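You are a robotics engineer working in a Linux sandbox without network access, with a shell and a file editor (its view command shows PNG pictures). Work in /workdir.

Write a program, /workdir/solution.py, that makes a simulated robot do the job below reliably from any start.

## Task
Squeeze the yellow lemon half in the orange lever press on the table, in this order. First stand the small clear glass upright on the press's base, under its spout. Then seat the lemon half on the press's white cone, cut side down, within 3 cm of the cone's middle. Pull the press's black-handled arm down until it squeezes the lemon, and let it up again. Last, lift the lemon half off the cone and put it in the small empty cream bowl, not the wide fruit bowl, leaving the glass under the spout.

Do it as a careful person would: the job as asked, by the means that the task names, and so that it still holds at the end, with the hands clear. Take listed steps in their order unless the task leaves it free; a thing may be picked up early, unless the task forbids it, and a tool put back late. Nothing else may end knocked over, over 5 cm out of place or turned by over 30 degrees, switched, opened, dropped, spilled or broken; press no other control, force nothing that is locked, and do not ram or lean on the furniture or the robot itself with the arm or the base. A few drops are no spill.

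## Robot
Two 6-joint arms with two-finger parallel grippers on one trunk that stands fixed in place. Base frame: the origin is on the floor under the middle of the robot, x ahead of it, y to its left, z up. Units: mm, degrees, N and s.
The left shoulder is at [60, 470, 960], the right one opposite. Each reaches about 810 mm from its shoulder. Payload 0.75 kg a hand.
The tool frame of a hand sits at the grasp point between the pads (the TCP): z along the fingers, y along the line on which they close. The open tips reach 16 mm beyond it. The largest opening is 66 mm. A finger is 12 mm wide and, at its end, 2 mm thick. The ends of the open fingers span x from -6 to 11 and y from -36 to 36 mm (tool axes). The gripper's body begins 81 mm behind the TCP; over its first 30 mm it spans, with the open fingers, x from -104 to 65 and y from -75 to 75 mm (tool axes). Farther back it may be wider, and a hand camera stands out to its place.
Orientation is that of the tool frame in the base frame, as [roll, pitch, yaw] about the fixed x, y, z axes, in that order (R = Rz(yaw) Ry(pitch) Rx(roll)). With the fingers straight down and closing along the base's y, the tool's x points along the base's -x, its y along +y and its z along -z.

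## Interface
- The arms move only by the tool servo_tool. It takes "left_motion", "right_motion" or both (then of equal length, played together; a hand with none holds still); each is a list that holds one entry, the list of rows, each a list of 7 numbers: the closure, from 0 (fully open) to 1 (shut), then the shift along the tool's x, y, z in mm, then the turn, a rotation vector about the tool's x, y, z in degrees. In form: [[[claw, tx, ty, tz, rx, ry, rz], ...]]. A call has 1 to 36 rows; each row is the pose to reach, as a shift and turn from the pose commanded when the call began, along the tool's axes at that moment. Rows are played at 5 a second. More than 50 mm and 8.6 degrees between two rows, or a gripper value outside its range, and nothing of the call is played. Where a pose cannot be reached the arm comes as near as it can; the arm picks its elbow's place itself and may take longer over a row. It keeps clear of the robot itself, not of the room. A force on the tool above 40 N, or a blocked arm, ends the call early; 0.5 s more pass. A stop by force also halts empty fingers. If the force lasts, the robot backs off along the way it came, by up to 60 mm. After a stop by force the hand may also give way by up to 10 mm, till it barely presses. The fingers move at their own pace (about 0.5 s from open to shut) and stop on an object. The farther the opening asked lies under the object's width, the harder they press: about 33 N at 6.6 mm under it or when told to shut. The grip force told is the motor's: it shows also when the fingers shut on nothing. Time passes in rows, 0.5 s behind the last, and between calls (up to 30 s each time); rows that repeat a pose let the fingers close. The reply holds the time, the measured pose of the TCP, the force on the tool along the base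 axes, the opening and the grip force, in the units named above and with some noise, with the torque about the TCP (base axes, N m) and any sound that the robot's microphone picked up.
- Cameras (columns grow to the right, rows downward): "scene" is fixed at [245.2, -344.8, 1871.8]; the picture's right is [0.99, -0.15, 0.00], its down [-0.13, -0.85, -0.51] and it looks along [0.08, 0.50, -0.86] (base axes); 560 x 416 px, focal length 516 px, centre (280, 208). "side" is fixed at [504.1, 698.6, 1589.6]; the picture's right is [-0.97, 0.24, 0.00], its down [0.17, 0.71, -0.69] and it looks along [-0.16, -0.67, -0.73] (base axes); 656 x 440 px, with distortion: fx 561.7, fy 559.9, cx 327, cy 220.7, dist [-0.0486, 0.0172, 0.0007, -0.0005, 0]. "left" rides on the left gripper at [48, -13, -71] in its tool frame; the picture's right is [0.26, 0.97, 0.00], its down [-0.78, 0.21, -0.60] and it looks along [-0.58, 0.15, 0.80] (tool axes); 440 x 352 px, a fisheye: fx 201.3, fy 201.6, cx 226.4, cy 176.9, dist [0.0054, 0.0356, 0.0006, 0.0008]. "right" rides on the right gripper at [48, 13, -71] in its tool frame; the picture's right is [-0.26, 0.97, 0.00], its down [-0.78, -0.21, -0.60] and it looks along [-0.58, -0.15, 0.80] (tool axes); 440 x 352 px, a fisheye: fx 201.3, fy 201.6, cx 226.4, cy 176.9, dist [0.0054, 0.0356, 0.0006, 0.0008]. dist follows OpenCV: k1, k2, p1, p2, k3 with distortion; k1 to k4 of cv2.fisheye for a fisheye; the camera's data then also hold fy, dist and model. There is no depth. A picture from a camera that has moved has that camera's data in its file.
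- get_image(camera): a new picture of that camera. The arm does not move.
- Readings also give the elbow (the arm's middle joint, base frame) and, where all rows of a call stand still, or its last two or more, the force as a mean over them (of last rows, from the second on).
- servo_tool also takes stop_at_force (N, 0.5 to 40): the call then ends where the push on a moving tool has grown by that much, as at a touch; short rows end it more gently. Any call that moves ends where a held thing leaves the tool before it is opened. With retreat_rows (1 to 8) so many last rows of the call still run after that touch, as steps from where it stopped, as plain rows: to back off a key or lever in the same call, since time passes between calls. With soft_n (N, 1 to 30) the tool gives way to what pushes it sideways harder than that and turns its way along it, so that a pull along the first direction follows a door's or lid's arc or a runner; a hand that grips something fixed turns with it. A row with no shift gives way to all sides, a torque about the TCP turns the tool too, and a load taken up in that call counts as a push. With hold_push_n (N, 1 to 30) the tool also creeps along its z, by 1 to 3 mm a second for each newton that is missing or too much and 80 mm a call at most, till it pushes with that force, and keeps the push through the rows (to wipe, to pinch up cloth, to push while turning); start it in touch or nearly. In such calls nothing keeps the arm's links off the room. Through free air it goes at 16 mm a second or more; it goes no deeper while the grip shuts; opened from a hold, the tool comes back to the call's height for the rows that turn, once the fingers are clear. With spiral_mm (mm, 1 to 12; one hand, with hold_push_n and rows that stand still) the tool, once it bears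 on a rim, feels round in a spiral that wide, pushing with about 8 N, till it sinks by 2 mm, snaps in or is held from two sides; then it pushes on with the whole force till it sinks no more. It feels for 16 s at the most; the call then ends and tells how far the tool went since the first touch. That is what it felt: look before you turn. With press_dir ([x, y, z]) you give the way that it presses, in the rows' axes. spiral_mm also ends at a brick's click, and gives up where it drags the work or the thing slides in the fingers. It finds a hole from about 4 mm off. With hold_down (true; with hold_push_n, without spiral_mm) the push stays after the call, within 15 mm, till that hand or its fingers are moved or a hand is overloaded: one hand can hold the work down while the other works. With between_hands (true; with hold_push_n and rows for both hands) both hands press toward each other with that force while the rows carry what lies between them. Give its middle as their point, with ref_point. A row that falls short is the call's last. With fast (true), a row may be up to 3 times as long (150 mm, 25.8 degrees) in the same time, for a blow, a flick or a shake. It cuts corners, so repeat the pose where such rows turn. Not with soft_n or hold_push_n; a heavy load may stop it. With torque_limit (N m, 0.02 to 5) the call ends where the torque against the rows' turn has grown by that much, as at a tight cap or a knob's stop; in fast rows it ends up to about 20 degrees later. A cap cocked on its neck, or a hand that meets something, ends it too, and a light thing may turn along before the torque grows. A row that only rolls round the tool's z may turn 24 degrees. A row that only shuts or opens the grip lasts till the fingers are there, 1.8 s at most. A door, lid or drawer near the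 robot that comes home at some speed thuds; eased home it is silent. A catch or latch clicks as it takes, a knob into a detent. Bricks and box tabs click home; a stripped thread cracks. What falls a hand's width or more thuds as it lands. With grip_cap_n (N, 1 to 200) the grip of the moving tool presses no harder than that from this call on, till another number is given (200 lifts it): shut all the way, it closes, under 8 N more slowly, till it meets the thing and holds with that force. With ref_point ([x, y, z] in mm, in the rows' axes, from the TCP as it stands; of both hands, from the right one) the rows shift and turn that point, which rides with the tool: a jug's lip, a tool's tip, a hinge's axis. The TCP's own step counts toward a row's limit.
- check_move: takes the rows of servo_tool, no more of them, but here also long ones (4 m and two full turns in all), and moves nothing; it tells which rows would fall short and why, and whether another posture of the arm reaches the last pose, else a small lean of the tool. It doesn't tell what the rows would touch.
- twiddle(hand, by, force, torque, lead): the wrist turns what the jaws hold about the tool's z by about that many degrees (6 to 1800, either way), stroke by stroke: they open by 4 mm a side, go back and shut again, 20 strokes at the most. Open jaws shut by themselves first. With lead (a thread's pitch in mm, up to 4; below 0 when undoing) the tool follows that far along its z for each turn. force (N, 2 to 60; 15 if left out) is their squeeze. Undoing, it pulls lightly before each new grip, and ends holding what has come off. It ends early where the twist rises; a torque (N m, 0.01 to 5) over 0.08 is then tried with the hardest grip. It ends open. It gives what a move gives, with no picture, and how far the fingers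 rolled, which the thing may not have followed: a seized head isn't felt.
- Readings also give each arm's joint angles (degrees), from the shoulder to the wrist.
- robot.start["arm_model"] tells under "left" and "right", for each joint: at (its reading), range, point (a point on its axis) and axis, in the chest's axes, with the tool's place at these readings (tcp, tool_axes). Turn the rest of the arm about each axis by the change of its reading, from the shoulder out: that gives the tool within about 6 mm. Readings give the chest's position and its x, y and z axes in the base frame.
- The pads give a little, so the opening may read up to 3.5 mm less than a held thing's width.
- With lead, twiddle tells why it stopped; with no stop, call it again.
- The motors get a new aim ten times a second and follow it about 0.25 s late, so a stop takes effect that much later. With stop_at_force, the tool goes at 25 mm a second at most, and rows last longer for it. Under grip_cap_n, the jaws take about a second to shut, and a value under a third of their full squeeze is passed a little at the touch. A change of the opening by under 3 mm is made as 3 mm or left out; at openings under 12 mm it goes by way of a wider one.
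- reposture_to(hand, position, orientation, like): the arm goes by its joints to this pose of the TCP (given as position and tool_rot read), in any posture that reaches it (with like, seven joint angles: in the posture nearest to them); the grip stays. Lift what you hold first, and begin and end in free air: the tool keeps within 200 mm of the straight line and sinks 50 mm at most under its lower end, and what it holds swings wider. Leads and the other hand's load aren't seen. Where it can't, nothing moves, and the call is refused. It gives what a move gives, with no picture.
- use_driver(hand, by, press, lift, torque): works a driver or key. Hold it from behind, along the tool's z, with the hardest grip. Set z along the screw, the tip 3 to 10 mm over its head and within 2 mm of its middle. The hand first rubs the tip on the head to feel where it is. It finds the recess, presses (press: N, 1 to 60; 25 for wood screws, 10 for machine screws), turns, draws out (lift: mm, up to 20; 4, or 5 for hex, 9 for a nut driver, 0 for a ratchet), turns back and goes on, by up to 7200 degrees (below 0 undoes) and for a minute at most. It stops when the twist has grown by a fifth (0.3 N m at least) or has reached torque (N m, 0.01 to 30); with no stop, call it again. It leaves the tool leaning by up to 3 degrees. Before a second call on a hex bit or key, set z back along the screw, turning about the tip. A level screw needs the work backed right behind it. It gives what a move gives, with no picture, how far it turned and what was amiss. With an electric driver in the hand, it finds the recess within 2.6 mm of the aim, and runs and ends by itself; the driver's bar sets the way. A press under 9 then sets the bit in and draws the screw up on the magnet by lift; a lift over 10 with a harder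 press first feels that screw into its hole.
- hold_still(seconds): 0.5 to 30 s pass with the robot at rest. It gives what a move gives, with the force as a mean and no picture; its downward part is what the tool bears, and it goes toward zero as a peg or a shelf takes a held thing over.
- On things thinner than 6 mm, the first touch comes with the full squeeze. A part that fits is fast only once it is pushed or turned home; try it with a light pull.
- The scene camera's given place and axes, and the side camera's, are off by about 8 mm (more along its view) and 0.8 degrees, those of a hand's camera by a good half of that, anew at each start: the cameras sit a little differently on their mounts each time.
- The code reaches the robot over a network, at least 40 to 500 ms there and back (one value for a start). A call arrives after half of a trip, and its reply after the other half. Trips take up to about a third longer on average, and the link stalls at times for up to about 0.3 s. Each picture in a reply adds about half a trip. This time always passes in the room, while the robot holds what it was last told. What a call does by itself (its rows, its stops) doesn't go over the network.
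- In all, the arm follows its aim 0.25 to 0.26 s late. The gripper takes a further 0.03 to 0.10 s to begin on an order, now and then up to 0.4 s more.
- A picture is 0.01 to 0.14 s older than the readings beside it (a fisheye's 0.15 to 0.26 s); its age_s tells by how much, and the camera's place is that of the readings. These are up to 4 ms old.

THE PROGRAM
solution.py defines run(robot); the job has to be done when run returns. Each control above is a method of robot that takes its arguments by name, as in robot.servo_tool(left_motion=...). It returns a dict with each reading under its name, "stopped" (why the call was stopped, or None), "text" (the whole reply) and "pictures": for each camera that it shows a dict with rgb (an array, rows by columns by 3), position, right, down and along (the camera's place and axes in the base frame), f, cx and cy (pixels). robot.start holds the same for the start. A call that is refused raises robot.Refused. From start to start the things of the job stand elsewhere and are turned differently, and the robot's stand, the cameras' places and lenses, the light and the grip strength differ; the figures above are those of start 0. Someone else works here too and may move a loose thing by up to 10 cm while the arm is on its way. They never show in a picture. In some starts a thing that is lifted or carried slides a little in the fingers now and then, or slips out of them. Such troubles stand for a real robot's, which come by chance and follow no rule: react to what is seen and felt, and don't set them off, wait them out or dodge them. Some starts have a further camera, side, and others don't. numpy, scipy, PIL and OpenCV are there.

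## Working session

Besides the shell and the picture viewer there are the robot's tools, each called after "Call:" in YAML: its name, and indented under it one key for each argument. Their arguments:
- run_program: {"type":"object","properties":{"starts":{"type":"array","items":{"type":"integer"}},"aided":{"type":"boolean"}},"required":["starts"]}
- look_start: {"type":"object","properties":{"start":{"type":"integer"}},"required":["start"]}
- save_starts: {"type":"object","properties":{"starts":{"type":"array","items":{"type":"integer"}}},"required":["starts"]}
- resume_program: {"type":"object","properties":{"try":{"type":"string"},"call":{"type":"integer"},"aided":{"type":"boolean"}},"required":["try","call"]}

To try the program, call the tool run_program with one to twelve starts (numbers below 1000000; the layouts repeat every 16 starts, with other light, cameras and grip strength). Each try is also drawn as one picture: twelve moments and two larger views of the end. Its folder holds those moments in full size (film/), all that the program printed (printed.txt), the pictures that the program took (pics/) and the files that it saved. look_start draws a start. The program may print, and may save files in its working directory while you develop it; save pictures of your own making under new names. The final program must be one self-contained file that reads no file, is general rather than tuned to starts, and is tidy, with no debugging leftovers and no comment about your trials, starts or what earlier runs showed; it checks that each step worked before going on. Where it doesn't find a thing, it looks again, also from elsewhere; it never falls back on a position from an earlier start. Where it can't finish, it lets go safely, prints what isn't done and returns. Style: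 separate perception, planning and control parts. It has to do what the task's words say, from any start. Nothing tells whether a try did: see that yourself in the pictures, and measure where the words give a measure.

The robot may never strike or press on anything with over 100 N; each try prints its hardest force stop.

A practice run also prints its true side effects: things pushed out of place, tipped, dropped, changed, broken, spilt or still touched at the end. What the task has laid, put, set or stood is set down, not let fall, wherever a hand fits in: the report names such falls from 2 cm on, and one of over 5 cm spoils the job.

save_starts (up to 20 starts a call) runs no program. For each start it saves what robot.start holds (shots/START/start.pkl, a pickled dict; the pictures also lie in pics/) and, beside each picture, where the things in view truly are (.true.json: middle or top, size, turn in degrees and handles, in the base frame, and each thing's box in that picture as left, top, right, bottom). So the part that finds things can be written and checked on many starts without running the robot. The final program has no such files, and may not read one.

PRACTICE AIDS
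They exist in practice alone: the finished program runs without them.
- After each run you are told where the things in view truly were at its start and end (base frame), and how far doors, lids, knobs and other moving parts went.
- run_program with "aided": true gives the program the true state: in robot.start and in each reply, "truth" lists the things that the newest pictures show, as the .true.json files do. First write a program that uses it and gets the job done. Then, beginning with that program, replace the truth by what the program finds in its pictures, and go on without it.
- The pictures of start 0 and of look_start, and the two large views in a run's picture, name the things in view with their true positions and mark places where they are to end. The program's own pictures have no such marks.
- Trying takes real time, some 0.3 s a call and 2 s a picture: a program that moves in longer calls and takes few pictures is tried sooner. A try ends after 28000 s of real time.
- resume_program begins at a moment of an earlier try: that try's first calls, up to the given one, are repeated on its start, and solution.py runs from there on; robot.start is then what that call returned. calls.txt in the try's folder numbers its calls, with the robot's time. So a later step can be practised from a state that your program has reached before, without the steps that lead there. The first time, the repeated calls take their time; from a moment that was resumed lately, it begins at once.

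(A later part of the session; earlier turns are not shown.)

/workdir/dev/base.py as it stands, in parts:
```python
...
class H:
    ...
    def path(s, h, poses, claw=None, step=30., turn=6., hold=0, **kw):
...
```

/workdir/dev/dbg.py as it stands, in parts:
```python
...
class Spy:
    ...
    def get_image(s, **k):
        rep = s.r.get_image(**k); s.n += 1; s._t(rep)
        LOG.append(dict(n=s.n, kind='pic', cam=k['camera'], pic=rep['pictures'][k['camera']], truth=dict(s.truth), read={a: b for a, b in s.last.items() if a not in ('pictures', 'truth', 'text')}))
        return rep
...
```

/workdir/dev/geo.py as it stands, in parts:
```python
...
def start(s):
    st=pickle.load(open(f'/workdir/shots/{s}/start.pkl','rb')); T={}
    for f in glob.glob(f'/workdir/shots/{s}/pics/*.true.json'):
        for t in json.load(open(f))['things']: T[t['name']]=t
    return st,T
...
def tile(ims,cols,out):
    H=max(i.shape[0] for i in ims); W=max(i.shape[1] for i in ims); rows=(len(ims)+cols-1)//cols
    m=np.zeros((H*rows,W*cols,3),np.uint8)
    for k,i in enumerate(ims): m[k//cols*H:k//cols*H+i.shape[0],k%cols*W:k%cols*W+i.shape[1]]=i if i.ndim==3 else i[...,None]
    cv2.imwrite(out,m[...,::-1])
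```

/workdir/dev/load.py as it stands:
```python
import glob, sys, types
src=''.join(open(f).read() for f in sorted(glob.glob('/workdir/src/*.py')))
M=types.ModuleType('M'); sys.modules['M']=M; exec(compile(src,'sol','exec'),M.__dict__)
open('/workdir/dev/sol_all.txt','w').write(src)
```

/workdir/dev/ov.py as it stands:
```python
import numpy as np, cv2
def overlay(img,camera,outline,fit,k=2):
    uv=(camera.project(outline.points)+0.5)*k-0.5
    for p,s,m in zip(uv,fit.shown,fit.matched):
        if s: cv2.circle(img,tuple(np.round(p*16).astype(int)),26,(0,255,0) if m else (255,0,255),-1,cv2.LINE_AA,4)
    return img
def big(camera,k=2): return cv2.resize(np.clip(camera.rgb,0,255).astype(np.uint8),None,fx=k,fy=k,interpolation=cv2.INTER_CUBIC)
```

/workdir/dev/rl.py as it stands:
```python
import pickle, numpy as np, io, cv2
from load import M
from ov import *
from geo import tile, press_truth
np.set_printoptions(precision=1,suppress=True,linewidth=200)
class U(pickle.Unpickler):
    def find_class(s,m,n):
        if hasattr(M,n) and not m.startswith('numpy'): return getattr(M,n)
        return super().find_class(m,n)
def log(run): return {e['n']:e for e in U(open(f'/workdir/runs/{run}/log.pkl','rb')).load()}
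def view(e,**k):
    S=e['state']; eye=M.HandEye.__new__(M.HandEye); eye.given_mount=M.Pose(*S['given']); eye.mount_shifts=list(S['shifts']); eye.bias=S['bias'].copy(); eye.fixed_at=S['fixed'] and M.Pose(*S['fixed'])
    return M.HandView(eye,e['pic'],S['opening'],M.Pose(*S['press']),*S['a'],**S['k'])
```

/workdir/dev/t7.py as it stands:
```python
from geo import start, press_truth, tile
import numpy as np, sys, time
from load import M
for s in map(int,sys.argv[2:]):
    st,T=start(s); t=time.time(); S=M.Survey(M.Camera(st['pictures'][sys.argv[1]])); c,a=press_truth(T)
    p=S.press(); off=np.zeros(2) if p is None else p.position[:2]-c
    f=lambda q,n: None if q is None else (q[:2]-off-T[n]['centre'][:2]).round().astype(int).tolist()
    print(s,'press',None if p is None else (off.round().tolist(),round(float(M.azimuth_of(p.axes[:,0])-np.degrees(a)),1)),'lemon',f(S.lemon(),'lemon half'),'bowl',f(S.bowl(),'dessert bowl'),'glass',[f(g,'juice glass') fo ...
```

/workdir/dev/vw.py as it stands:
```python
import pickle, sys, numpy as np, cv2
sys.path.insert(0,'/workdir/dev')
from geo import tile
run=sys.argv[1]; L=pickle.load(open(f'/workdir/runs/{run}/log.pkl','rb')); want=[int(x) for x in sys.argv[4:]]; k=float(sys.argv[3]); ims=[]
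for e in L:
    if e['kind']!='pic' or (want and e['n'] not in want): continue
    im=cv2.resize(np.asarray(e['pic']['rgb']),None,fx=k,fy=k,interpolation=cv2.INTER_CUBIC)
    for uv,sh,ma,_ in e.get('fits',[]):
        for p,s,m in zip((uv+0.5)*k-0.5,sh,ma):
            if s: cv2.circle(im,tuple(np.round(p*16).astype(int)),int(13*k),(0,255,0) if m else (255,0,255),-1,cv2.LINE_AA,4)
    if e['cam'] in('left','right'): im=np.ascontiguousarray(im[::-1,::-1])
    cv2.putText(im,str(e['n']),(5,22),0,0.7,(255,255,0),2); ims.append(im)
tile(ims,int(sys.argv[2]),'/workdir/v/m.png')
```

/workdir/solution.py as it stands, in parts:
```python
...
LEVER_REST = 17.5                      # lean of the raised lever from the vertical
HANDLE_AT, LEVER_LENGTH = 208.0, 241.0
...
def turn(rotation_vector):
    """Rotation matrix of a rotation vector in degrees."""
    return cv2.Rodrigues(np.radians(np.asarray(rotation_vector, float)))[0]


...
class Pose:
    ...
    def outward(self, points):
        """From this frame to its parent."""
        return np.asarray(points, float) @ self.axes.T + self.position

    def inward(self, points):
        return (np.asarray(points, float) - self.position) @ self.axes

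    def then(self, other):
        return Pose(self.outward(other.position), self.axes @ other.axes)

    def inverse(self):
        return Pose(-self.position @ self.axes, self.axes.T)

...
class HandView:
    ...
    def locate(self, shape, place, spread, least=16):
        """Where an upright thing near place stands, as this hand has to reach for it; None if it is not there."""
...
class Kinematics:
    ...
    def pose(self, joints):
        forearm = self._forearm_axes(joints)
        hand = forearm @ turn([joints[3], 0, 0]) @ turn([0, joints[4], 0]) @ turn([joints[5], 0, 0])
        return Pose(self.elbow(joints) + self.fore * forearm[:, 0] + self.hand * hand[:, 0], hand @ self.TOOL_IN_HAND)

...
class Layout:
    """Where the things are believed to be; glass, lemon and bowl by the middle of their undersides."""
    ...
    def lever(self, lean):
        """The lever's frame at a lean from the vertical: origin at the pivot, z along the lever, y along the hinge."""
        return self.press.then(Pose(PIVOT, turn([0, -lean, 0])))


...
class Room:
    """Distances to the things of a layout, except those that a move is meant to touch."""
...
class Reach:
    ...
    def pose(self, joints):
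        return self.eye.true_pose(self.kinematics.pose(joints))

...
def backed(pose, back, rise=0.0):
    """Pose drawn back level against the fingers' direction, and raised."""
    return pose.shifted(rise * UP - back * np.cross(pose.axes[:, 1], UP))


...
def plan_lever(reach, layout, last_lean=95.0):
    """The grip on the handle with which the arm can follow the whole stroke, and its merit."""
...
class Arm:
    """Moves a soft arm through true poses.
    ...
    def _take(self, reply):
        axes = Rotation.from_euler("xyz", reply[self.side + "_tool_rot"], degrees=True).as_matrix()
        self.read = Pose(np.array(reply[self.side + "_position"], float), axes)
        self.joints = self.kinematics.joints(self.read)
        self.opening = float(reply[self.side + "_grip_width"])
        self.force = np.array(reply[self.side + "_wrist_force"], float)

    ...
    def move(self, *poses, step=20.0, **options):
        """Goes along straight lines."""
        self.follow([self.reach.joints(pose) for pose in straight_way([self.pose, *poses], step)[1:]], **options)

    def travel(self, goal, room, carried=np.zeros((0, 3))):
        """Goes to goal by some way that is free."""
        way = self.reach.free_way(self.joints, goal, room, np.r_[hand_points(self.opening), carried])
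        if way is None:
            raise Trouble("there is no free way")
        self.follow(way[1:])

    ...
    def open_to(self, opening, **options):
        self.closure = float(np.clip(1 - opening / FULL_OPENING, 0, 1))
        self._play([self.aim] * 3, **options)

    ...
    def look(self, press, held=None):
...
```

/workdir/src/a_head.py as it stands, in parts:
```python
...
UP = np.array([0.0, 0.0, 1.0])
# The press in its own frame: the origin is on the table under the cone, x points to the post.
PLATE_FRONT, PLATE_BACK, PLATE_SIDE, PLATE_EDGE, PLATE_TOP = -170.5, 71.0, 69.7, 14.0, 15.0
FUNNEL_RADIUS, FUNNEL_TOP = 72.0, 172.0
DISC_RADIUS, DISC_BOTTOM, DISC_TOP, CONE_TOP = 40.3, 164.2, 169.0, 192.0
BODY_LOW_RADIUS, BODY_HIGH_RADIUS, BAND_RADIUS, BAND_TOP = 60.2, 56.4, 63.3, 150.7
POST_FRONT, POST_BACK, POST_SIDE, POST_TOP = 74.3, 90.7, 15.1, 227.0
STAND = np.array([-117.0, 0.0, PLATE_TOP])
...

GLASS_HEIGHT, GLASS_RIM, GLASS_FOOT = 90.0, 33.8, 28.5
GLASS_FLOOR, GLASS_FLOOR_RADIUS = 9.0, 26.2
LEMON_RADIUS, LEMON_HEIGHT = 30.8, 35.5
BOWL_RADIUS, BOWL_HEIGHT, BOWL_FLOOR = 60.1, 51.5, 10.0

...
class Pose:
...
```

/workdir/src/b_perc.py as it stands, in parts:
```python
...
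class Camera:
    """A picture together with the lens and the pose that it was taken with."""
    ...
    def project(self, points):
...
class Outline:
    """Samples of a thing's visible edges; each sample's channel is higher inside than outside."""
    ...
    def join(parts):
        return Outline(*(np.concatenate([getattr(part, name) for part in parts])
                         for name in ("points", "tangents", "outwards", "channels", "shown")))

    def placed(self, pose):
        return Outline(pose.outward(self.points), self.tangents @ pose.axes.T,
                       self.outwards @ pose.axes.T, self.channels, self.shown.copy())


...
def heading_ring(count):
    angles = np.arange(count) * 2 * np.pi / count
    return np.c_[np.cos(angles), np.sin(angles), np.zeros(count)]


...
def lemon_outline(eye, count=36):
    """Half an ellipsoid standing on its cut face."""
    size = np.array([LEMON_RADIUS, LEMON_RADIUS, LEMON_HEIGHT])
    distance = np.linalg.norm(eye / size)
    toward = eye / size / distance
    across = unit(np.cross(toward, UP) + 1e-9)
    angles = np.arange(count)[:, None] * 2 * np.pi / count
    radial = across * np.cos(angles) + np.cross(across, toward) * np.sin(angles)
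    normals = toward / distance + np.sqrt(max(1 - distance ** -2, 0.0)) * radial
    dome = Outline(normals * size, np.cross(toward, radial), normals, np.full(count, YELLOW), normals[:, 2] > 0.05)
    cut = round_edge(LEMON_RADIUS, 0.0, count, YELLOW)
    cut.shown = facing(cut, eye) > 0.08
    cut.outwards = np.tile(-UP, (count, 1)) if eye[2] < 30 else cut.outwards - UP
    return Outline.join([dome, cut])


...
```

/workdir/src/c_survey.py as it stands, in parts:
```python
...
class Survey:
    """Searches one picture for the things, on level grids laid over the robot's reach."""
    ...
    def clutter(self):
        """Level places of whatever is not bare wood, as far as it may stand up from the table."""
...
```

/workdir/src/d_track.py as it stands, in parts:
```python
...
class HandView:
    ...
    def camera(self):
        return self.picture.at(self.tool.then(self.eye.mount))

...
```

View /workdir/v/m.png

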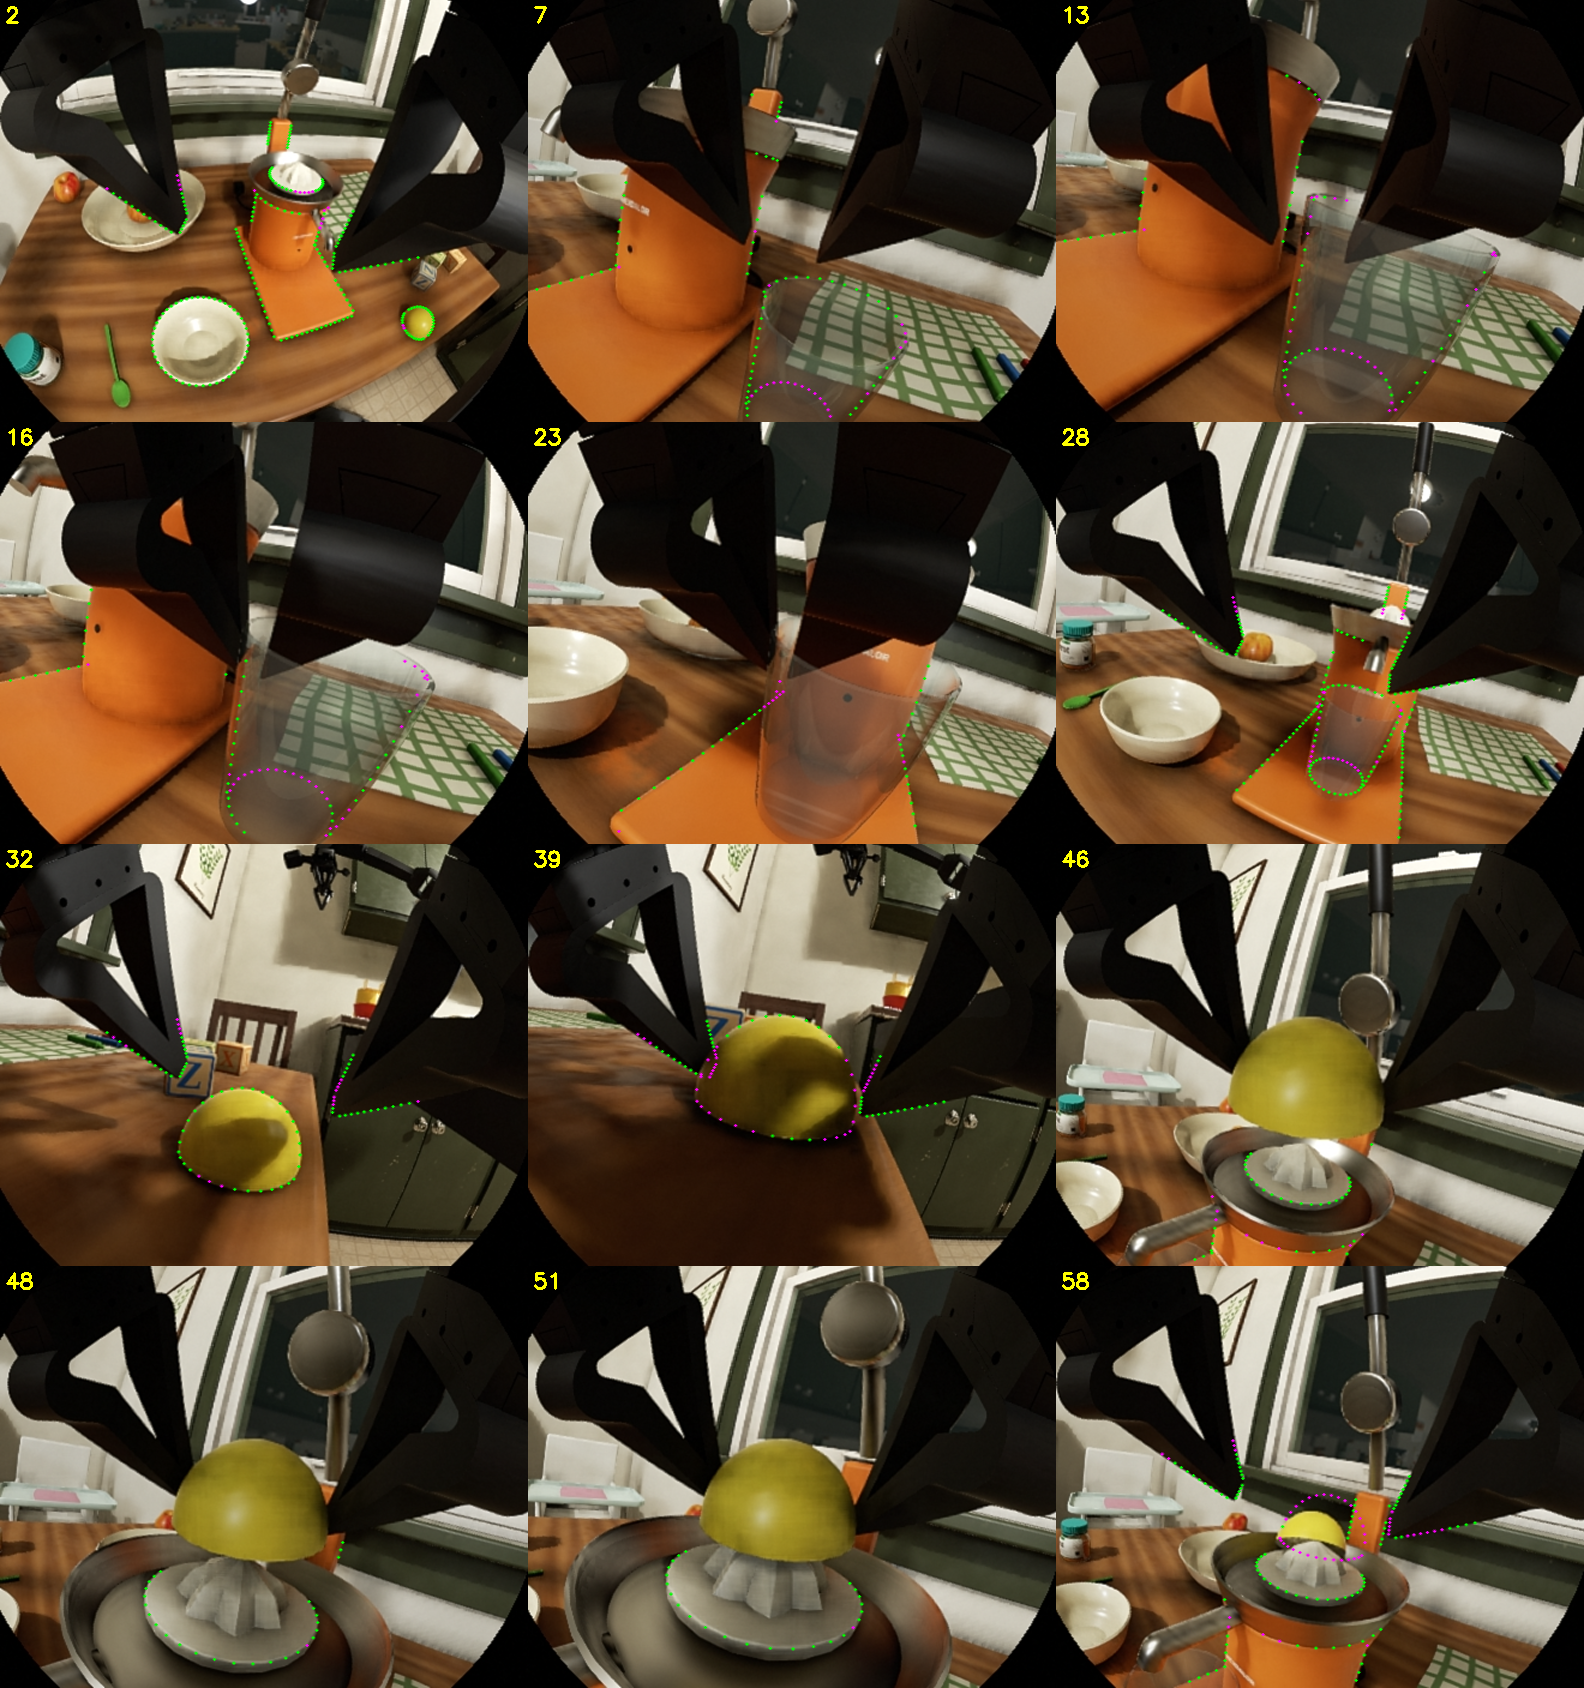

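View /workdir/start0/pics/000_scene.png

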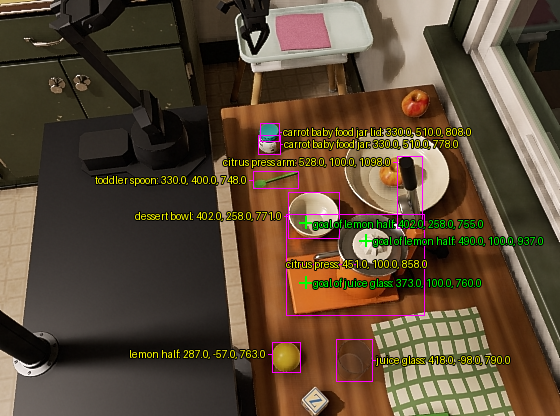

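```bash
cd /workdir && tail -32 runs/011_start1/calls.txt; ls runs/011_start1; python3 - <<'E'
import re
p='src/a_head.py'; s=open(p).read()
s=s.replace("-170.5, 71.0, 69.7, 14.0, 15.0","-170.4, 71.0, 68.9, 14.3, 15.5")
s=s.replace("FUNNEL_RADIUS, FUNNEL_TOP = 72.0, 172.0","FUNNEL_RADIUS, FUNNEL_TOP = 72.0, 171.0")
s=s.replace("40.3, 164.2, 169.0, 192.0","39.75, 162.6, 167.65, 188.0")
s=s.replace("60.2, 56.4, 63.3, 150.7","59.55, 55.5, 62.6, 149.2")
s=s.replace("74.3, 90.7, 15.1, 227.0","74.9, 90.0, 15.2, 226.0")
s=s.replace("GLASS_HEIGHT, GLASS_RIM, GLASS_FOOT = 90.0, 33.8, 28.5","GLASS_HEIGHT, GLASS_RIM, GLASS_FOOT = 90.5, 32.8, 27.1")
s=s.replace("9.0, 26.2","9.45, 26.9")
s=s.replace("LEMON_RADIUS, LEMON_HEIGHT = 30.8, 35.5","LEMON_RADIUS, LEMON_HEIGHT = 30.6, 36.3\nRIND_EDGE = 2.85                       # the rind ends this far above what the cut face rests on")
s=s.replace("60.1, 51.5, 10.0","59.7, 50.7, 10.0")
open(p,'w').write(s)
p='src/b_perc.py'; s=open(p).read()
s=s.replace("""    size = np.array([LEMON_RADIUS, LEMON_RADIUS, LEMON_HEIGHT])
    distance""","""    size, eye = np.array([LEMON_RADIUS, LEMON_RADIUS, LEMON_HEIGHT - RIND_EDGE]), eye - RIND_EDGE * UP
    distance""")
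s=s.replace("    return Outline.join([dome, cut])\n","    return Outline.join([dome, cut]).placed(Pose(RIND_EDGE * UP))\n")
open(p,'w').write(s)
E
cd dev && python3 t7.py scene 0 1 2 3 4 5 6 7 8 9 10 11 12 13 14 15
```

```text
46 103.3 s get_image
47 106.4 s servo_tool
48 106.9 s get_image
49 109.0 s servo_tool
50 110.8 s servo_tool
51 111.3 s get_image
52 113.9 s servo_tool
53 114.3 s get_image
54 117.1 s servo_tool
55 117.6 s get_image
56 120.3 s servo_tool
57 120.7 s get_image
58 123.5 s servo_tool
59 124.0 s get_image
60 126.7 s servo_tool
61 127.1 s get_image
62 129.9 s servo_tool
63 130.4 s get_image
64 133.2 s servo_tool
65 133.7 s get_image
66 136.4 s servo_tool
67 136.8 s get_image
68 139.6 s servo_tool
69 140.0 s get_image
70 142.9 s servo_tool
71 143.3 s get_image
72 149.0 s hold_still
73 149.4 s get_image
74 153.2 s servo_tool
75 153.6 s get_image
76 165.2 s hold_still
77 165.6 s get_image
calls.txt
film
film.png
log.pkl
pics
printed.txt
solution.py
0 press ([18.0, 0.0], 0.2) lemon [-11, -2] bowl [0, 3] glass [[5, 0], [155, 219], [50, 288]] 1.9
1 press ([-10.0, 13.0], -0.3) lemon [-6, 2] bowl [0, 1] glass [[3, 2], [-261, 86], [132, 107]] 1.9
2 press ([12.0, 14.0], 0.5) lemon [-2, -2] bowl [-3, -1] glass [[7, -1], [-239, -10], [-239, -67]] 2.0
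3 press ([-7.0, 6.0], 0.7) lemon [-8, -1] bowl [-1, -3] glass [[0, -6], [189, 117], [99, 198]] 1.9
4 press ([23.0, 6.0], 0.8) lemon [-3, -6] bowl [-3, -1] glass [[7, -2], [205, 193], [205, 106]] 1.7
5 press ([3.0, -6.0], 0.1) lemon [-5, 2] bowl [0, -1] glass [[8, -2], [125, 229], [137, 106]] 1.7
6 press ([6.0, 0.0], -0.4) lemon [-7, -2] bowl [-1, 2] glass [[3, -2], [39, 316], [120, 235]] 1.7
7 press ([-11.0, 5.0], -0.2) lemon [-5, -3] bowl [-2, 2] glass [[11, 3], [191, 768], [-13, 750]] 1.5
8 press ([-19.0, 2.0], 0.4) lemon [-2, -1] bowl [-2, -1] glass [[-2, 1], [169, 142], [175, 247]] 1.6
9 press ([0.0, 27.0], -1.4) lemon [-10, 4] bowl [-1, 9] glass [[-8, -6], [133, 204], [40, 285]] 1.6
10 press ([-11.0, 0.0], 0.2) lemon [-3, -1] bowl [0, -2] glass [[-5, 0], [199, 204], [217, 246]] 1.7
11 press ([14.0, 13.0], -0.2) lemon [-5, -2] bowl [0, 1] glass [[0, 1], [-264, 211], [-261, 115]] 1.6
12 press ([-6.0, -17.0], 0.0) lemon [-8, -2] bowl [0, 3] glass [[4, -4], [151, 215], [280, 110]] 1.8
13 press ([24.0, 20.0], -2.1) lemon [-10, 0] bowl [0, 10] glass [[11, 2], [155, 179], [50, 251]] 1.9
14 press ([-7.0, 2.0], 0.4) lemon [-5, 0] bowl [0, 0] glass [[-1, -5], [245, 160], [164, 424]] 1.8
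15 press ([6.0, 9.0], 0.1) lemon [-6, -2] bowl [-3, 1] glass [[5, -3], [131, 177], [68, 288]] 1.9
```

```bash
cd /workdir && cat > dev/res.py <<'E'
import pickle
def restore(robot, chain, s, side='left'):
    st = pickle.load(open(f'/workdir/shots/{s}/start.pkl', 'rb')); now = robot.start
    L = [e for run, call in chain for e in pickle.load(open(f'/workdir/runs/{run}/log.pkl', 'rb')) if e['n'] <= call]
    robot.start = st; arm = Arm(robot, side)
    for e in L:
        if e['kind'] == 'move':
            if side + '_motion' not in e['args']: continue
            row = e['args'][side + '_motion'][0][-1]; arm.aim = arm.aim.then(Pose(np.array(row[1:4]), turn(row[4:]))); arm.closure = row[0]
            q = arm.joints; arm._take(e['read']); arm.sense = np.where(abs(arm.joints - q) > 0.1, np.sign(arm.joints - q), arm.sense)
        elif 'state' in e and e['cam'] == side: S = e['state']
    arm.eye.bias = S['bias'].copy(); arm.eye.mount_shifts = S['shifts']; arm.eye.fixed_at = Pose(*S['fixed'])
    return arm, Layout(Pose(*S['press']))
E
cat > dev/x7.py <<'E'
def run(robot):
    arm, lay = restore(robot, [('005_start1', 50), ('011_start1', 99)], 1); r = arm.reach
    def tr(*ns):
        for n in ns:
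            t = robot.truth.get(n)
            if t: print('   TRUTH', n, {k: t[k] for k in ('centre', 'tilt', 'now') if k in t}, end=' ')
        print()
    lay.lemon = lay.cone; lay.glass = lay.stand
    arm.move(backed(arm.pose, 50, 25)); v = arm.look(lay.press); v.locate(lemon_outline, lay.cone, 5); tr('lemon half')
    grip, m = plan_lever(r, lay)
    at = lambda lean: lay.lever(lean).then(grip)
    arm.travel(at(LEVER_REST).then(Pose(-65 * UP)), Room(lay)); arm.look(lay.press)
    arm.move(at(LEVER_REST), step=12); arm.look(lay.press)
    arm.grip(15)
    def lean():
        p = lay.lever(0).inward(arm.pose.then(grip.inverse()).outward(HANDLE_AT * UP)); return round(float(np.degrees(np.arctan2(-p[0], p[2]))), 1), round(np.hypot(p[0], p[2])), round(p[1])
    prev = LEVER_REST
    for l in (60, 70, 73, 76, 79, 82, 85, 88, 91, 85, 80, 75, 70, LEVER_REST):
        arm.move(*[at(x) for x in np.linspace(prev, l, int(abs(l - prev) / 4) + 3)[1:]], touching=True); prev = l
        print('lean', l, lean(), end=''); robot.get_image(camera='scene' if l not in (70, 79, 88) else 'left'); tr('citrus press arm', 'lemon half', 'reamer cone')
    arm.open_to(66)
    arm.move(at(LEVER_REST).then(Pose(-65 * UP))); arm.look(lay.press); tr('citrus press arm', 'lemon half')
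E
cat src/*.py dev/res.py dev/x7.py dev/dbg.py > solution.py
```

```text
(no output)
```

Call:
resume_program:
  try: "011_start1"
  call: 77
  aided: true

```text
start 1: the program ran to its end; ended at 234 s after 39 calls; force stops 0; side effects: none; picture: runs/012_start1/film.png
truly, at the start (base frame, mm): juice glass middle [481.0, 16.0, 790.0], turned -41.0 degrees; juice spout stand top [423.0, 150.0, 760.0], turned -90.0 degrees; lemon half middle [307.0, -32.0, 763.0], turned -4.0 degrees; citrus press middle [501.0, 150.0, 858.0], turned -90.0 degrees; citrus press arm middle [578.0, 150.0, 1098.0], turned to -0.0 degrees (shut 0.0, open 78.0); dessert bowl middle [385.0, 321.0, 771.0], turned -103.0 degrees; carrot baby food jar lid middle [380.0, 560.0, 808.0], turned -90.0 degrees; carrot baby food jar middle [380.0, 560.0, 778.0], turned -90.0 degrees; toddler spoon middle [380.0, 450.0, 748.0], turned 102.0 degrees
truly, at the end (base frame, mm): juice glass middle [441.0, 151.0, 806.0], turned -28.0 degrees; juice spout stand top [423.0, 150.0, 760.0], turned -90.0 degrees; lemon half middle [496.0, 155.0, 931.0], turned 106.0 degrees; citrus press middle [501.0, 150.0, 858.0], turned -90.0 degrees; citrus press arm middle [578.0, 150.0, 1098.0], turned to -0.0 degrees (shut 0.0, open 78.0); dessert bowl middle [385.0, 321.0, 771.0], turned -103.0 degrees; reamer cone middle [540.0, 150.0, 914.0], slid to -0.0 (shut 0.0, open 4.0); nook window sash middle [922.0, 150.0, 1276.0], slid to -0.0 (shut 0.0, open 470.0); citrus press cord middle [661.0, 159.0, 760.0]
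truly, parts that move: citrus press arm turns from 0 (shut) to 78 (open) degrees: -0 at the start, -0 to 63.8 on the way, -0 at the end; reamer cone slides from 0 (shut) to 4 (open) mm: -0 at the start, -0 to 4 on the way, -0 at the end; nook window sash slides from 0 (shut) to 470 (open) mm: -0 at the start, -0 to -0 on the way, -0 at the end
.0, 150.0, 991.0], 'now': 63.5}    TRUTH lemon half {'centre': [538.0, 150.0, 946.0], 'tilt': 3}    TRUTH reamer cone {'centre': [540.0, 150.0, 910.0], 'now': 4.0} 
  #25 t=213.3 l rows=4 p=[413.0, 136.5, 1007.0] F=[-10.8, -1.8, 32.0] w=23.8 gf=14.5  
lean 91 (81.3, 211, -6)   TRUTH citrus press arm {'centre': [493.0, 150.0, 990.0], 'now': 63.8}    TRUTH lemon half {'centre': [537.0, 150.0, 946.0], 'tilt': 3}    TRUTH reamer cone {'centre': [540.0, 150.0, 910.0], 'now': 4.0} 
  #27 t=215.9 l rows=5 p=[412.4, 137.2, 1008.9] F=[-2.5, -5.1, -1.2] w=20.8 gf=13.5  
lean 85 (80.7, 212, -5)   TRUTH citrus press arm {'centre': [493.0, 150.0, 992.0], 'now': 63.0}    TRUTH lemon half {'centre': [536.0, 150.0, 946.0], 'tilt': 4}    TRUTH reamer cone {'centre': [540.0, 150.0, 910.0], 'now': 4.0} 
  #29 t=218.3 l rows=4 p=[414.8, 137.4, 1017.9] F=[-1.8, -5.6, -6.6] w=19.6 gf=13.7  
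lean 80 (78.1, 212, -5)   TRUTH citrus press arm {'centre': [494.0, 150.0, 998.0], 'now': 60.3}    TRUTH lemon half {'centre': [536.0, 150.0, 950.0], 'tilt': 5}    TRUTH reamer cone {'centre': [540.0, 150.0, 913.0], 'now': 0.7} 
  #31 t=220.6 l rows=4 p=[418.5, 137.3, 1033.0] F=[-1.0, -5.4, -8.9] w=19.6 gf=13.3  
lean 75 (73.9, 212, -5)   TRUTH citrus press arm {'centre': [496.0, 150.0, 1008.0], 'now': 55.9}    TRUTH lemon half {'centre': [496.0, 155.0, 931.0], 'tilt': 46}    TRUTH reamer cone {'centre': [540.0, 150.0, 914.0], 'now': -0.0} 
  #33 t=223.0 l rows=4 p=[424.0, 137.2, 1049.4] F=[0.4, -6.0, -8.4] w=19.6 gf=13.1  
lean 70 (69.2, 212, -5)   TRUTH citrus press arm {'centre': [500.0, 150.0, 1018.0], 'now': 51.1}    TRUTH lemon half {'centre': [496.0, 155.0, 931.0], 'tilt': 46}    TRUTH reamer cone {'centre': [540.0, 150.0, 914.0], 'now': -0.0} 
  #35 t=227.7 l rows=16 p=[557.2, 137.3, 1169.2] F=[-29.3, 5.9, -9.6] w=19.6 gf=13.0  
lean 17.5 (18.1, 206, -4)   TRUTH citrus press arm {'centre': [578.0, 150.0, 1098.0], 'now': -0.0}    TRUTH lemon half {'centre': [496.0, 155.0, 931.0], 'tilt': 46}    TRUTH reamer cone {'centre': [540.0, 150.0, 914.0], 'now': -0.0} 
  #37 t=231.2 l rows=3 p=[557.0, 137.3, 1169.0] F=[-8.2, 1.1, -3.9] w=66.0 gf=0.1  
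  #38 t=233.1 l rows=5 p=[555.4, 204.4, 1185.6] F=[27.5, -6.0, 7.2] w=66.0 gf=0.0  
  #39 view press=True 61/76 bias=[-9.6 16.   2.8 -2.6  1.5  1.1] mount=[-0.1 -0.  -1.4] tool=[ 546.4  221.1 1188.6]
   TRUTH citrus press arm {'centre': [578.0, 150.0, 1098.0], 'now': -0.0}    TRUTH lemon half {'centre': [496.0, 155.0, 931.0], 'tilt': 46} 
cpu 3.1
```

```bash
cd /workdir; cut -c1-260 runs/012_start1/printed.txt | head -40; python3 dev/vw.py 012_start1 3 1.2 2 5 7 12 18 24 34 39
```

```text
  #1 t=167.9 l rows=4 p=[475.7, 111.8, 1001.0] F=[5.5, -7.2, -5.8] w=66.0 gf=0.1  
  #2 view press=True 41/56 bias=[-14.5  12.3  -1.8  -3.    1.1   0.2] mount=[-0.1 -0.  -1.5] tool=[461.1 123.5 999.3]
     locate lemon_outline 33/33 shift=[-0.8  0.   0.1] -> [527.9 162.4 933. ]
   TRUTH lemon half {'centre': [539.0, 150.0, 951.0], 'tilt': 0} 
  #3 t=177.3 l rows=35 p=[449.7, 165.8, 1108.9] F=[6.1, -3.4, -3.0] w=66.0 gf=0.0  
  #4 t=181.2 l rows=15 p=[558.9, 208.4, 1188.5] F=[-9.8, 0.9, -1.5] w=66.0 gf=0.1  
  #5 view press=True 52/76 bias=[-10.   16.   -2.7  -2.8   1.5   1.1] mount=[-0.1 -0.  -1.5] tool=[ 549.4  225.  1186.4]
  #6 t=184.7 l rows=7 p=[559.4, 140.7, 1175.0] F=[-23.5, 7.9, -8.6] w=66.0 gf=0.1  
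  #7 view press=True 56/75 bias=[-10.4  15.4   1.5  -2.6   1.6   1. ] mount=[-0.1 -0.  -1.4] tool=[ 549.5  157.  1176.6]
  #8 t=190.1 l rows=6 p=[557.2, 137.8, 1173.6] F=[4.0, 0.2, 6.8] w=19.6 gf=13.3  
  #9 t=193.6 l rows=13 p=[437.3, 137.7, 1085.2] F=[14.7, -6.9, 0.1] w=19.6 gf=13.4  
lean 60 (58.9, 215, -4)   TRUTH citrus press arm {'centre': [509.0, 150.0, 1040.0], 'now': 40.6}    TRUTH lemon half {'centre': [539.0, 150.0, 951.0], 'tilt': 0}    TRUTH reamer cone {'centre': [540.0, 150.0, 914.0], 'now': -0.0} 
  #11 t=196.2 l rows=5 p=[420.4, 137.6, 1049.9] F=[-5.2, 0.2, 10.4] w=19.6 gf=12.7  
lean 70 (69.4, 215, -4)   TRUTH citrus press arm {'centre': [499.0, 150.0, 1018.0], 'now': 51.4}    TRUTH lemon half {'centre': [539.0, 150.0, 951.0], 'tilt': 0}    TRUTH reamer cone {'centre': [540.0, 150.0, 914.0], 'now': -0.0} 
  #13 t=198.5 l rows=3 p=[416.6, 137.4, 1038.4] F=[-4.4, -0.8, 8.9] w=19.6 gf=13.0  
lean 73 (72.6, 215, -5)   TRUTH citrus press arm {'centre': [497.0, 150.0, 1010.0], 'now': 54.7}    TRUTH lemon half {'centre': [539.0, 150.0, 951.0], 'tilt': 0}    TRUTH reamer cone {'centre': [540.0, 150.0, 914.0], 'now': -0.0} 
  #15 t=200.7 l rows=3 p=[413.9, 137.1, 1026.8] F=[-5.2, 0.2, 9.1] w=19.6 gf=13.1  
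lean 76 (75.8, 215, -5)   TRUTH citrus press arm {'centre': [495.0, 150.0, 1003.0], 'now': 58.0}    TRUTH lemon half {'centre': [539.0, 150.0, 951.0], 'tilt': 0}    TRUTH reamer cone {'centre': [540.0, 150.0, 914.0], 'now': -0.0} 
  #17 t=203.0 l rows=3 p=[412.1, 137.0, 1019.5] F=[-3.3, 0.8, 9.9] w=19.6 gf=13.4  
lean 79 (77.9, 215, -5)   TRUTH citrus press arm {'centre': [494.0, 150.0, 999.0], 'now': 60.1}    TRUTH lemon half {'centre': [539.0, 150.0, 950.0], 'tilt': 0}    TRUTH reamer cone {'centre': [540.0, 150.0, 913.0], 'now': 0.9} 
  #19 t=205.3 l rows=3 p=[411.2, 136.8, 1010.8] F=[-4.8, 1.0, 12.2] w=19.6 gf=13.0  
lean 82 (80.2, 214, -5)   TRUTH citrus press arm {'centre': [494.0, 150.0, 993.0], 'now': 62.5}    TRUTH lemon half {'centre': [539.0, 150.0, 947.0], 'tilt': 0}    TRUTH reamer cone {'centre': [540.0, 150.0, 910.0], 'now': 3.9} 
  #21 t=207.5 l rows=3 p=[411.5, 136.9, 1008.7] F=[-4.0, -3.7, 19.0] w=20.4 gf=15.4  
lean 85 (80.8, 213, -5)   TRUTH citrus press arm {'centre': [493.0, 150.0, 992.0], 'now': 63.1}    TRUTH lemon half {'centre': [539.0, 150.0, 946.0], 'tilt': 1}    TRUTH reamer cone {'centre': [540.0, 150.0, 910.0], 'now': 4.0} 
  #23 t=210.4 l rows=4 p=[412.1, 136.9, 1007.7] F=[-10.0, -1.7, 23.3] w=21.8 gf=16.0  
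lean 88 (81.1, 212, -5)   TRUTH citrus press arm {'centre': [493.0, 150.0, 991.0], 'now': 63.5}    TRUTH lemon half {'centre': [538.0, 150.0, 946.0], 'tilt': 3}    TRUTH reamer cone {'centre': [540.0, 150.0, 910.0], 'now': 4.0} 
  #25 t=213.3 l rows=4 p=[413.0, 136.5, 1007.0] F=[-10.8, -1.8, 32.0] w=23.8 gf=14.5  
lean 91 (81.3, 211, -6)   TRUTH citrus press arm {'centre': [493.0, 150.0, 990.0], 'now': 63.8}    TRUTH lemon half {'centre': [537.0, 150.0, 946.0], 'tilt': 3}    TRUTH reamer cone {'centre': [540.0, 150.0, 910.0], 'now': 4.0} 
  #27 t=215.9 l rows=5 p=[412.4, 137.2, 1008.9] F=[-2.5, -5.1, -1.2] w=20.8 gf=13.5  
lean 85 (80.7, 212, -5)   TRUTH citrus press arm {'centre': [493.0, 150.0, 992.0], 'now': 63.0}    TRUTH lemon half {'centre': [536.0, 150.0, 946.0], 'tilt': 4}    TRUTH reamer cone {'centre': [540.0, 150.0, 910.0], 'now': 4.0} 
  #29 t=218.3 l rows=4 p=[414.8, 137.4, 1017.9] F=[-1.8, -5.6, -6.6] w=19.6 gf=13.7  
lean 80 (78.1, 212, -5)   TRUTH citrus press arm {'centre': [494.0, 150.0, 998.0], 'now': 60.3}    TRUTH lemon half {'centre': [536.0, 150.0, 950.0], 'tilt': 5}    TRUTH reamer cone {'centre': [540.0, 150.0, 913.0], 'now': 0.7} 
  #31 t=220.6 l rows=4 p=[418.5, 137.3, 1033.0] F=[-1.0, -5.4, -8.9] w=19.6 gf=13.3  
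lean 75 (73.9, 212, -5)   TRUTH citrus press arm {'centre': [496.0, 150.0, 1008.0], 'now': 55.9}    TRUTH lemon half {'centre': [496.0, 155.0, 931.0], 'tilt': 46}    TRUTH reamer cone {'centre': [540.0, 150.0, 914.0], 'now': -0.0} 
  #33 t=223.0 l rows=4 p=[424.0, 137.2, 1049.4] F=[0.4, -6.0, -8.4] w=19.6 gf=13.1  
lean 70 (69.2, 212, -5)   TRUTH citrus press arm {'centre': [500.0, 150.0, 1018.0], 'now': 51.1}    TRUTH lemon half {'centre': [496.0, 155.0, 931.0], 'tilt': 46}    TRUTH reamer cone {'centre': [540.0, 150.0, 914.0], 'now': -0.0} 
  #35 t=227.7 l rows=16 p=[557.2, 137.3, 1169.2] F=[-29.3, 5.9, -9.6] w=19.6 gf=13.0  
lean 17.5 (18.1, 206, -4)   TRUTH citrus press arm {'centre': [578.0, 150.0, 1098.0], 'now': -0.0}    TRUTH lemon half {'centre': [496.0, 155.0, 931.0], 'tilt': 46}    TRUTH reamer cone {'centre': [540.0, 150.0, 914.0], 'now': -0.0} 
  #37 t=231.2 l rows=3 p=[557.0, 137.3, 1169.0] F=[-8.2, 1.1, -3.9] w=66.0 gf=0.1  
  #38 t=233.1 l rows=5 p=[555.4, 204.4, 1185.6] F=[27.5, -6.0, 7.2] w=66.0 gf=0.0  
```

View /workdir/v/m.png

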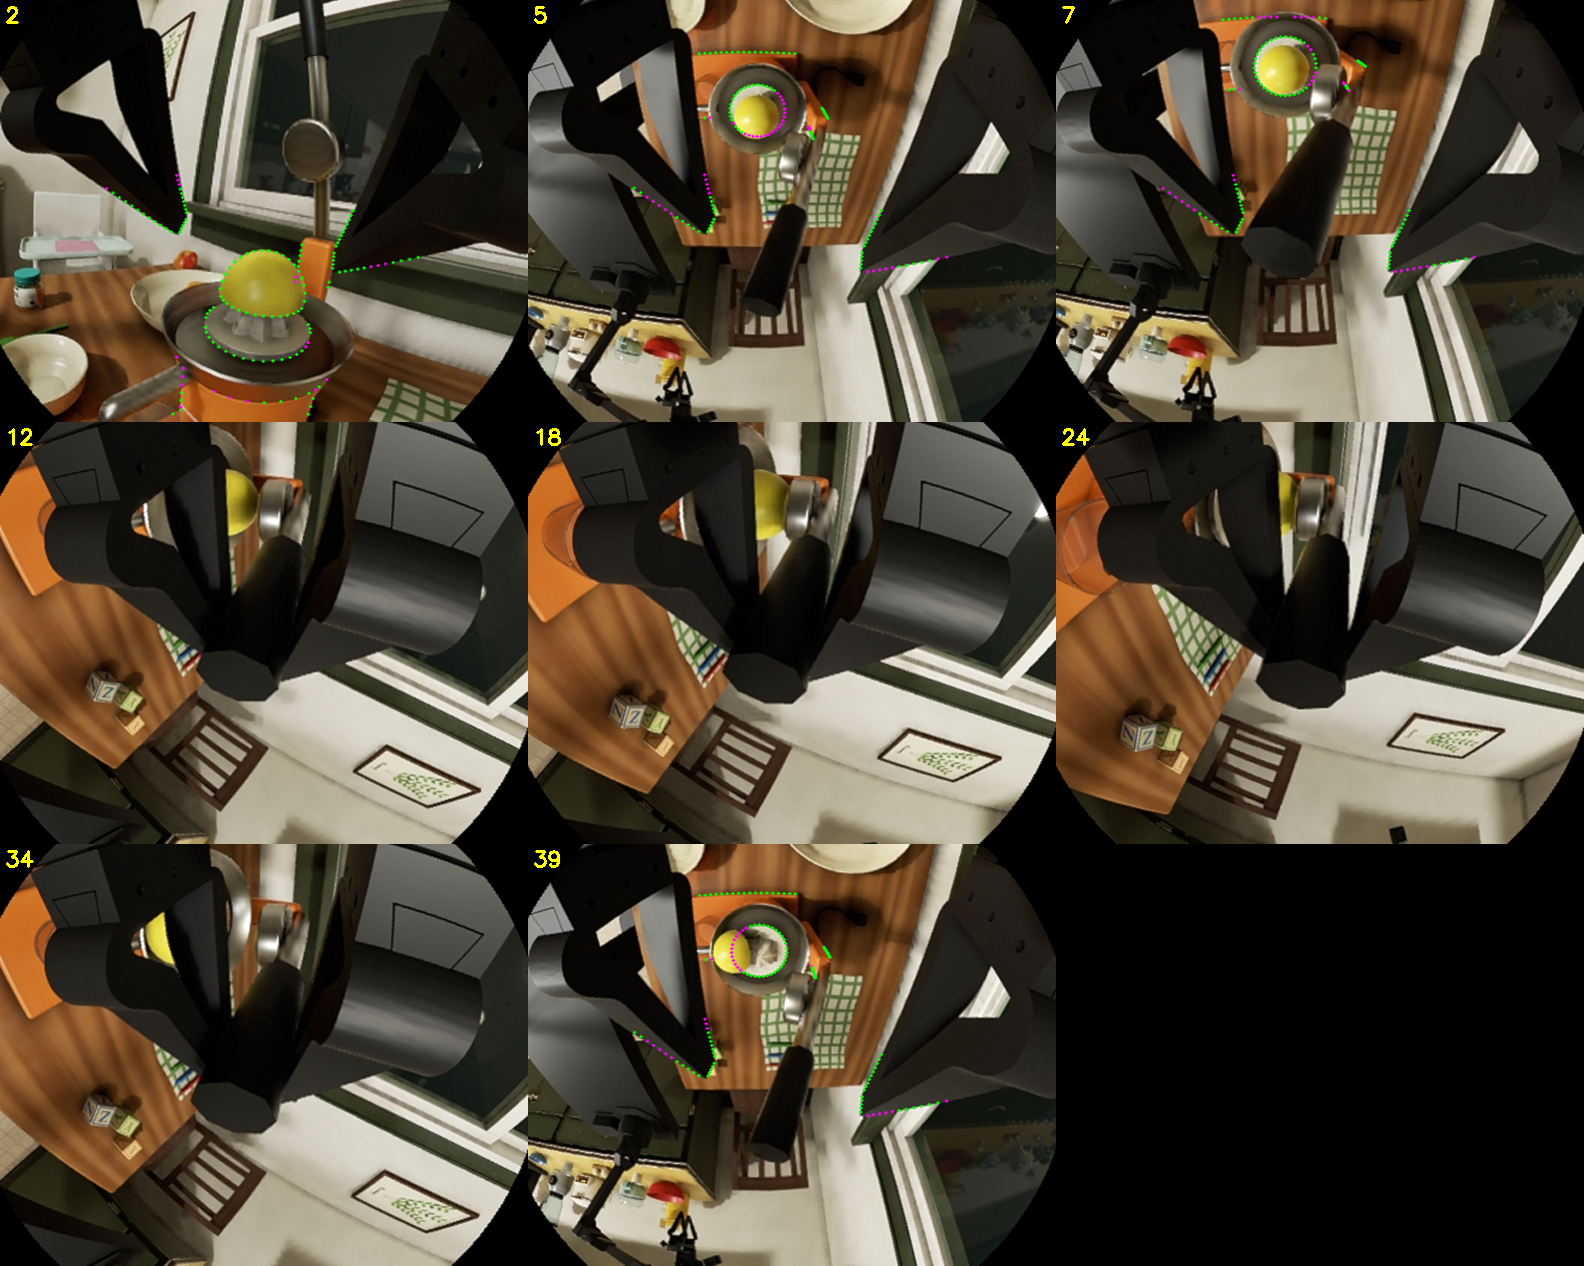

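```bash
cd /workdir && cat > dev/t19.py <<'E'
import sys; sys.path.insert(0,'dev')
from rl import *
from geo import start
L=log('005_start1'); ims=[]
prof=[(30,0),(31,5),(42,12),(51,23),(57,36),(60,50)]
for n in (28,2):
    v=view(L[n]); cam=v.camera; b=v.locate(M.bowl_outline,np.array([375.7,334.7,745]),5); print(b); cam=v.camera
    c=cam.project(b+25*M.UP); k=6; x0,y0=int(c[0]-70),int(c[1]-60)
    im=cv2.resize(cam.rgb.astype(np.uint8)[y0:y0+120,x0:x0+140],None,fx=k,fy=k,interpolation=cv2.INTER_CUBIC)
    for r,z in (prof if n==28 else [(22,10),(30,10),(56,50)]):
        for p in (cam.project(b+r*M.heading_ring(60)+z*M.UP)-[x0,y0]+.5)*k: cv2.circle(im,tuple(p.astype(int)),1,(0,0,255),-1)
    ims.append(np.ascontiguousarray(im[::-1,::-1]))
for s in (0,9):
    st,T=start(s); S=M.Survey(M.Camera(st['pictures']['scene'])); cl=S.clutter(); im=cv2.resize(S.camera.rgb.astype(np.uint8),None,fx=1.5,fy=1.5)
    for p in S.camera.project(np.c_[cl,np.full(len(cl),765.)])*1.5: cv2.circle(im,tuple(p.astype(int)),1,(0,0,255),-1)
    ims.append(im)
tile(ims,2,'v/m.png')
print(L[2]['read'].keys()); print(L[1]['read']['text'])
E
python3 dev/t19.py
```

```text
[373.3 334.3 745. ]
[376.5 332.8 745. ]
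dict_keys(['stopped', 'clock', 'left_position', 'left_tool_rot', 'left_wrist_force', 'left_ft_torque', 'left_grip_width', 'left_grip_force', 'left_joint angles', 'left_elbow', 'right_position', 'right_tool_rot', 'right_wrist_force', 'right_ft_torque', 'right_grip_width', 'right_grip_force', 'right_joint angles', 'right_elbow', "left joints allow a turn about the tool's z of", 'chest position', 'chest axes'])
clock: 5.2
left_position: [335.7, 288.7, 1032.4]
left_tool_rot: [179.8, 14.6, 146.8]
left_wrist_force: [2.3, 0.0, 6.7]
left_ft_torque: [0.11, 0.36, 0.0]
left_grip_width: 66.0
left_grip_force: 0.1
left_joint angles: [33.5, -14.5, 0.0, 112.1, -0.3, 67.9, 0.3]
left_elbow: [45.1, 480.0, 1265.0]
right_position: [300.1, -469.7, 1158.7]
right_tool_rot: [-179.9, -0.4, -179.8]
right_wrist_force: [0.1, -0.2, -0.5]
right_ft_torque: [0.04, -0.21, -0.04]
right_grip_width: 66.0
right_grip_force: 0.1
right_joint angles: [0.1, -19.3, 0.0, 90.7, -0.1, 109.0, -0.1]
right_elbow: [17.0, -470.0, 1263.0]
left joints allow a turn about the tool's z of: [170.0, -170.0]
chest position: [0.0, -0.1, 960.0]
chest axes: [[1.0, 0.0, 0.0], [0.0, 1.0, 0.0], [0.0, 0.0, 1.0]]
```

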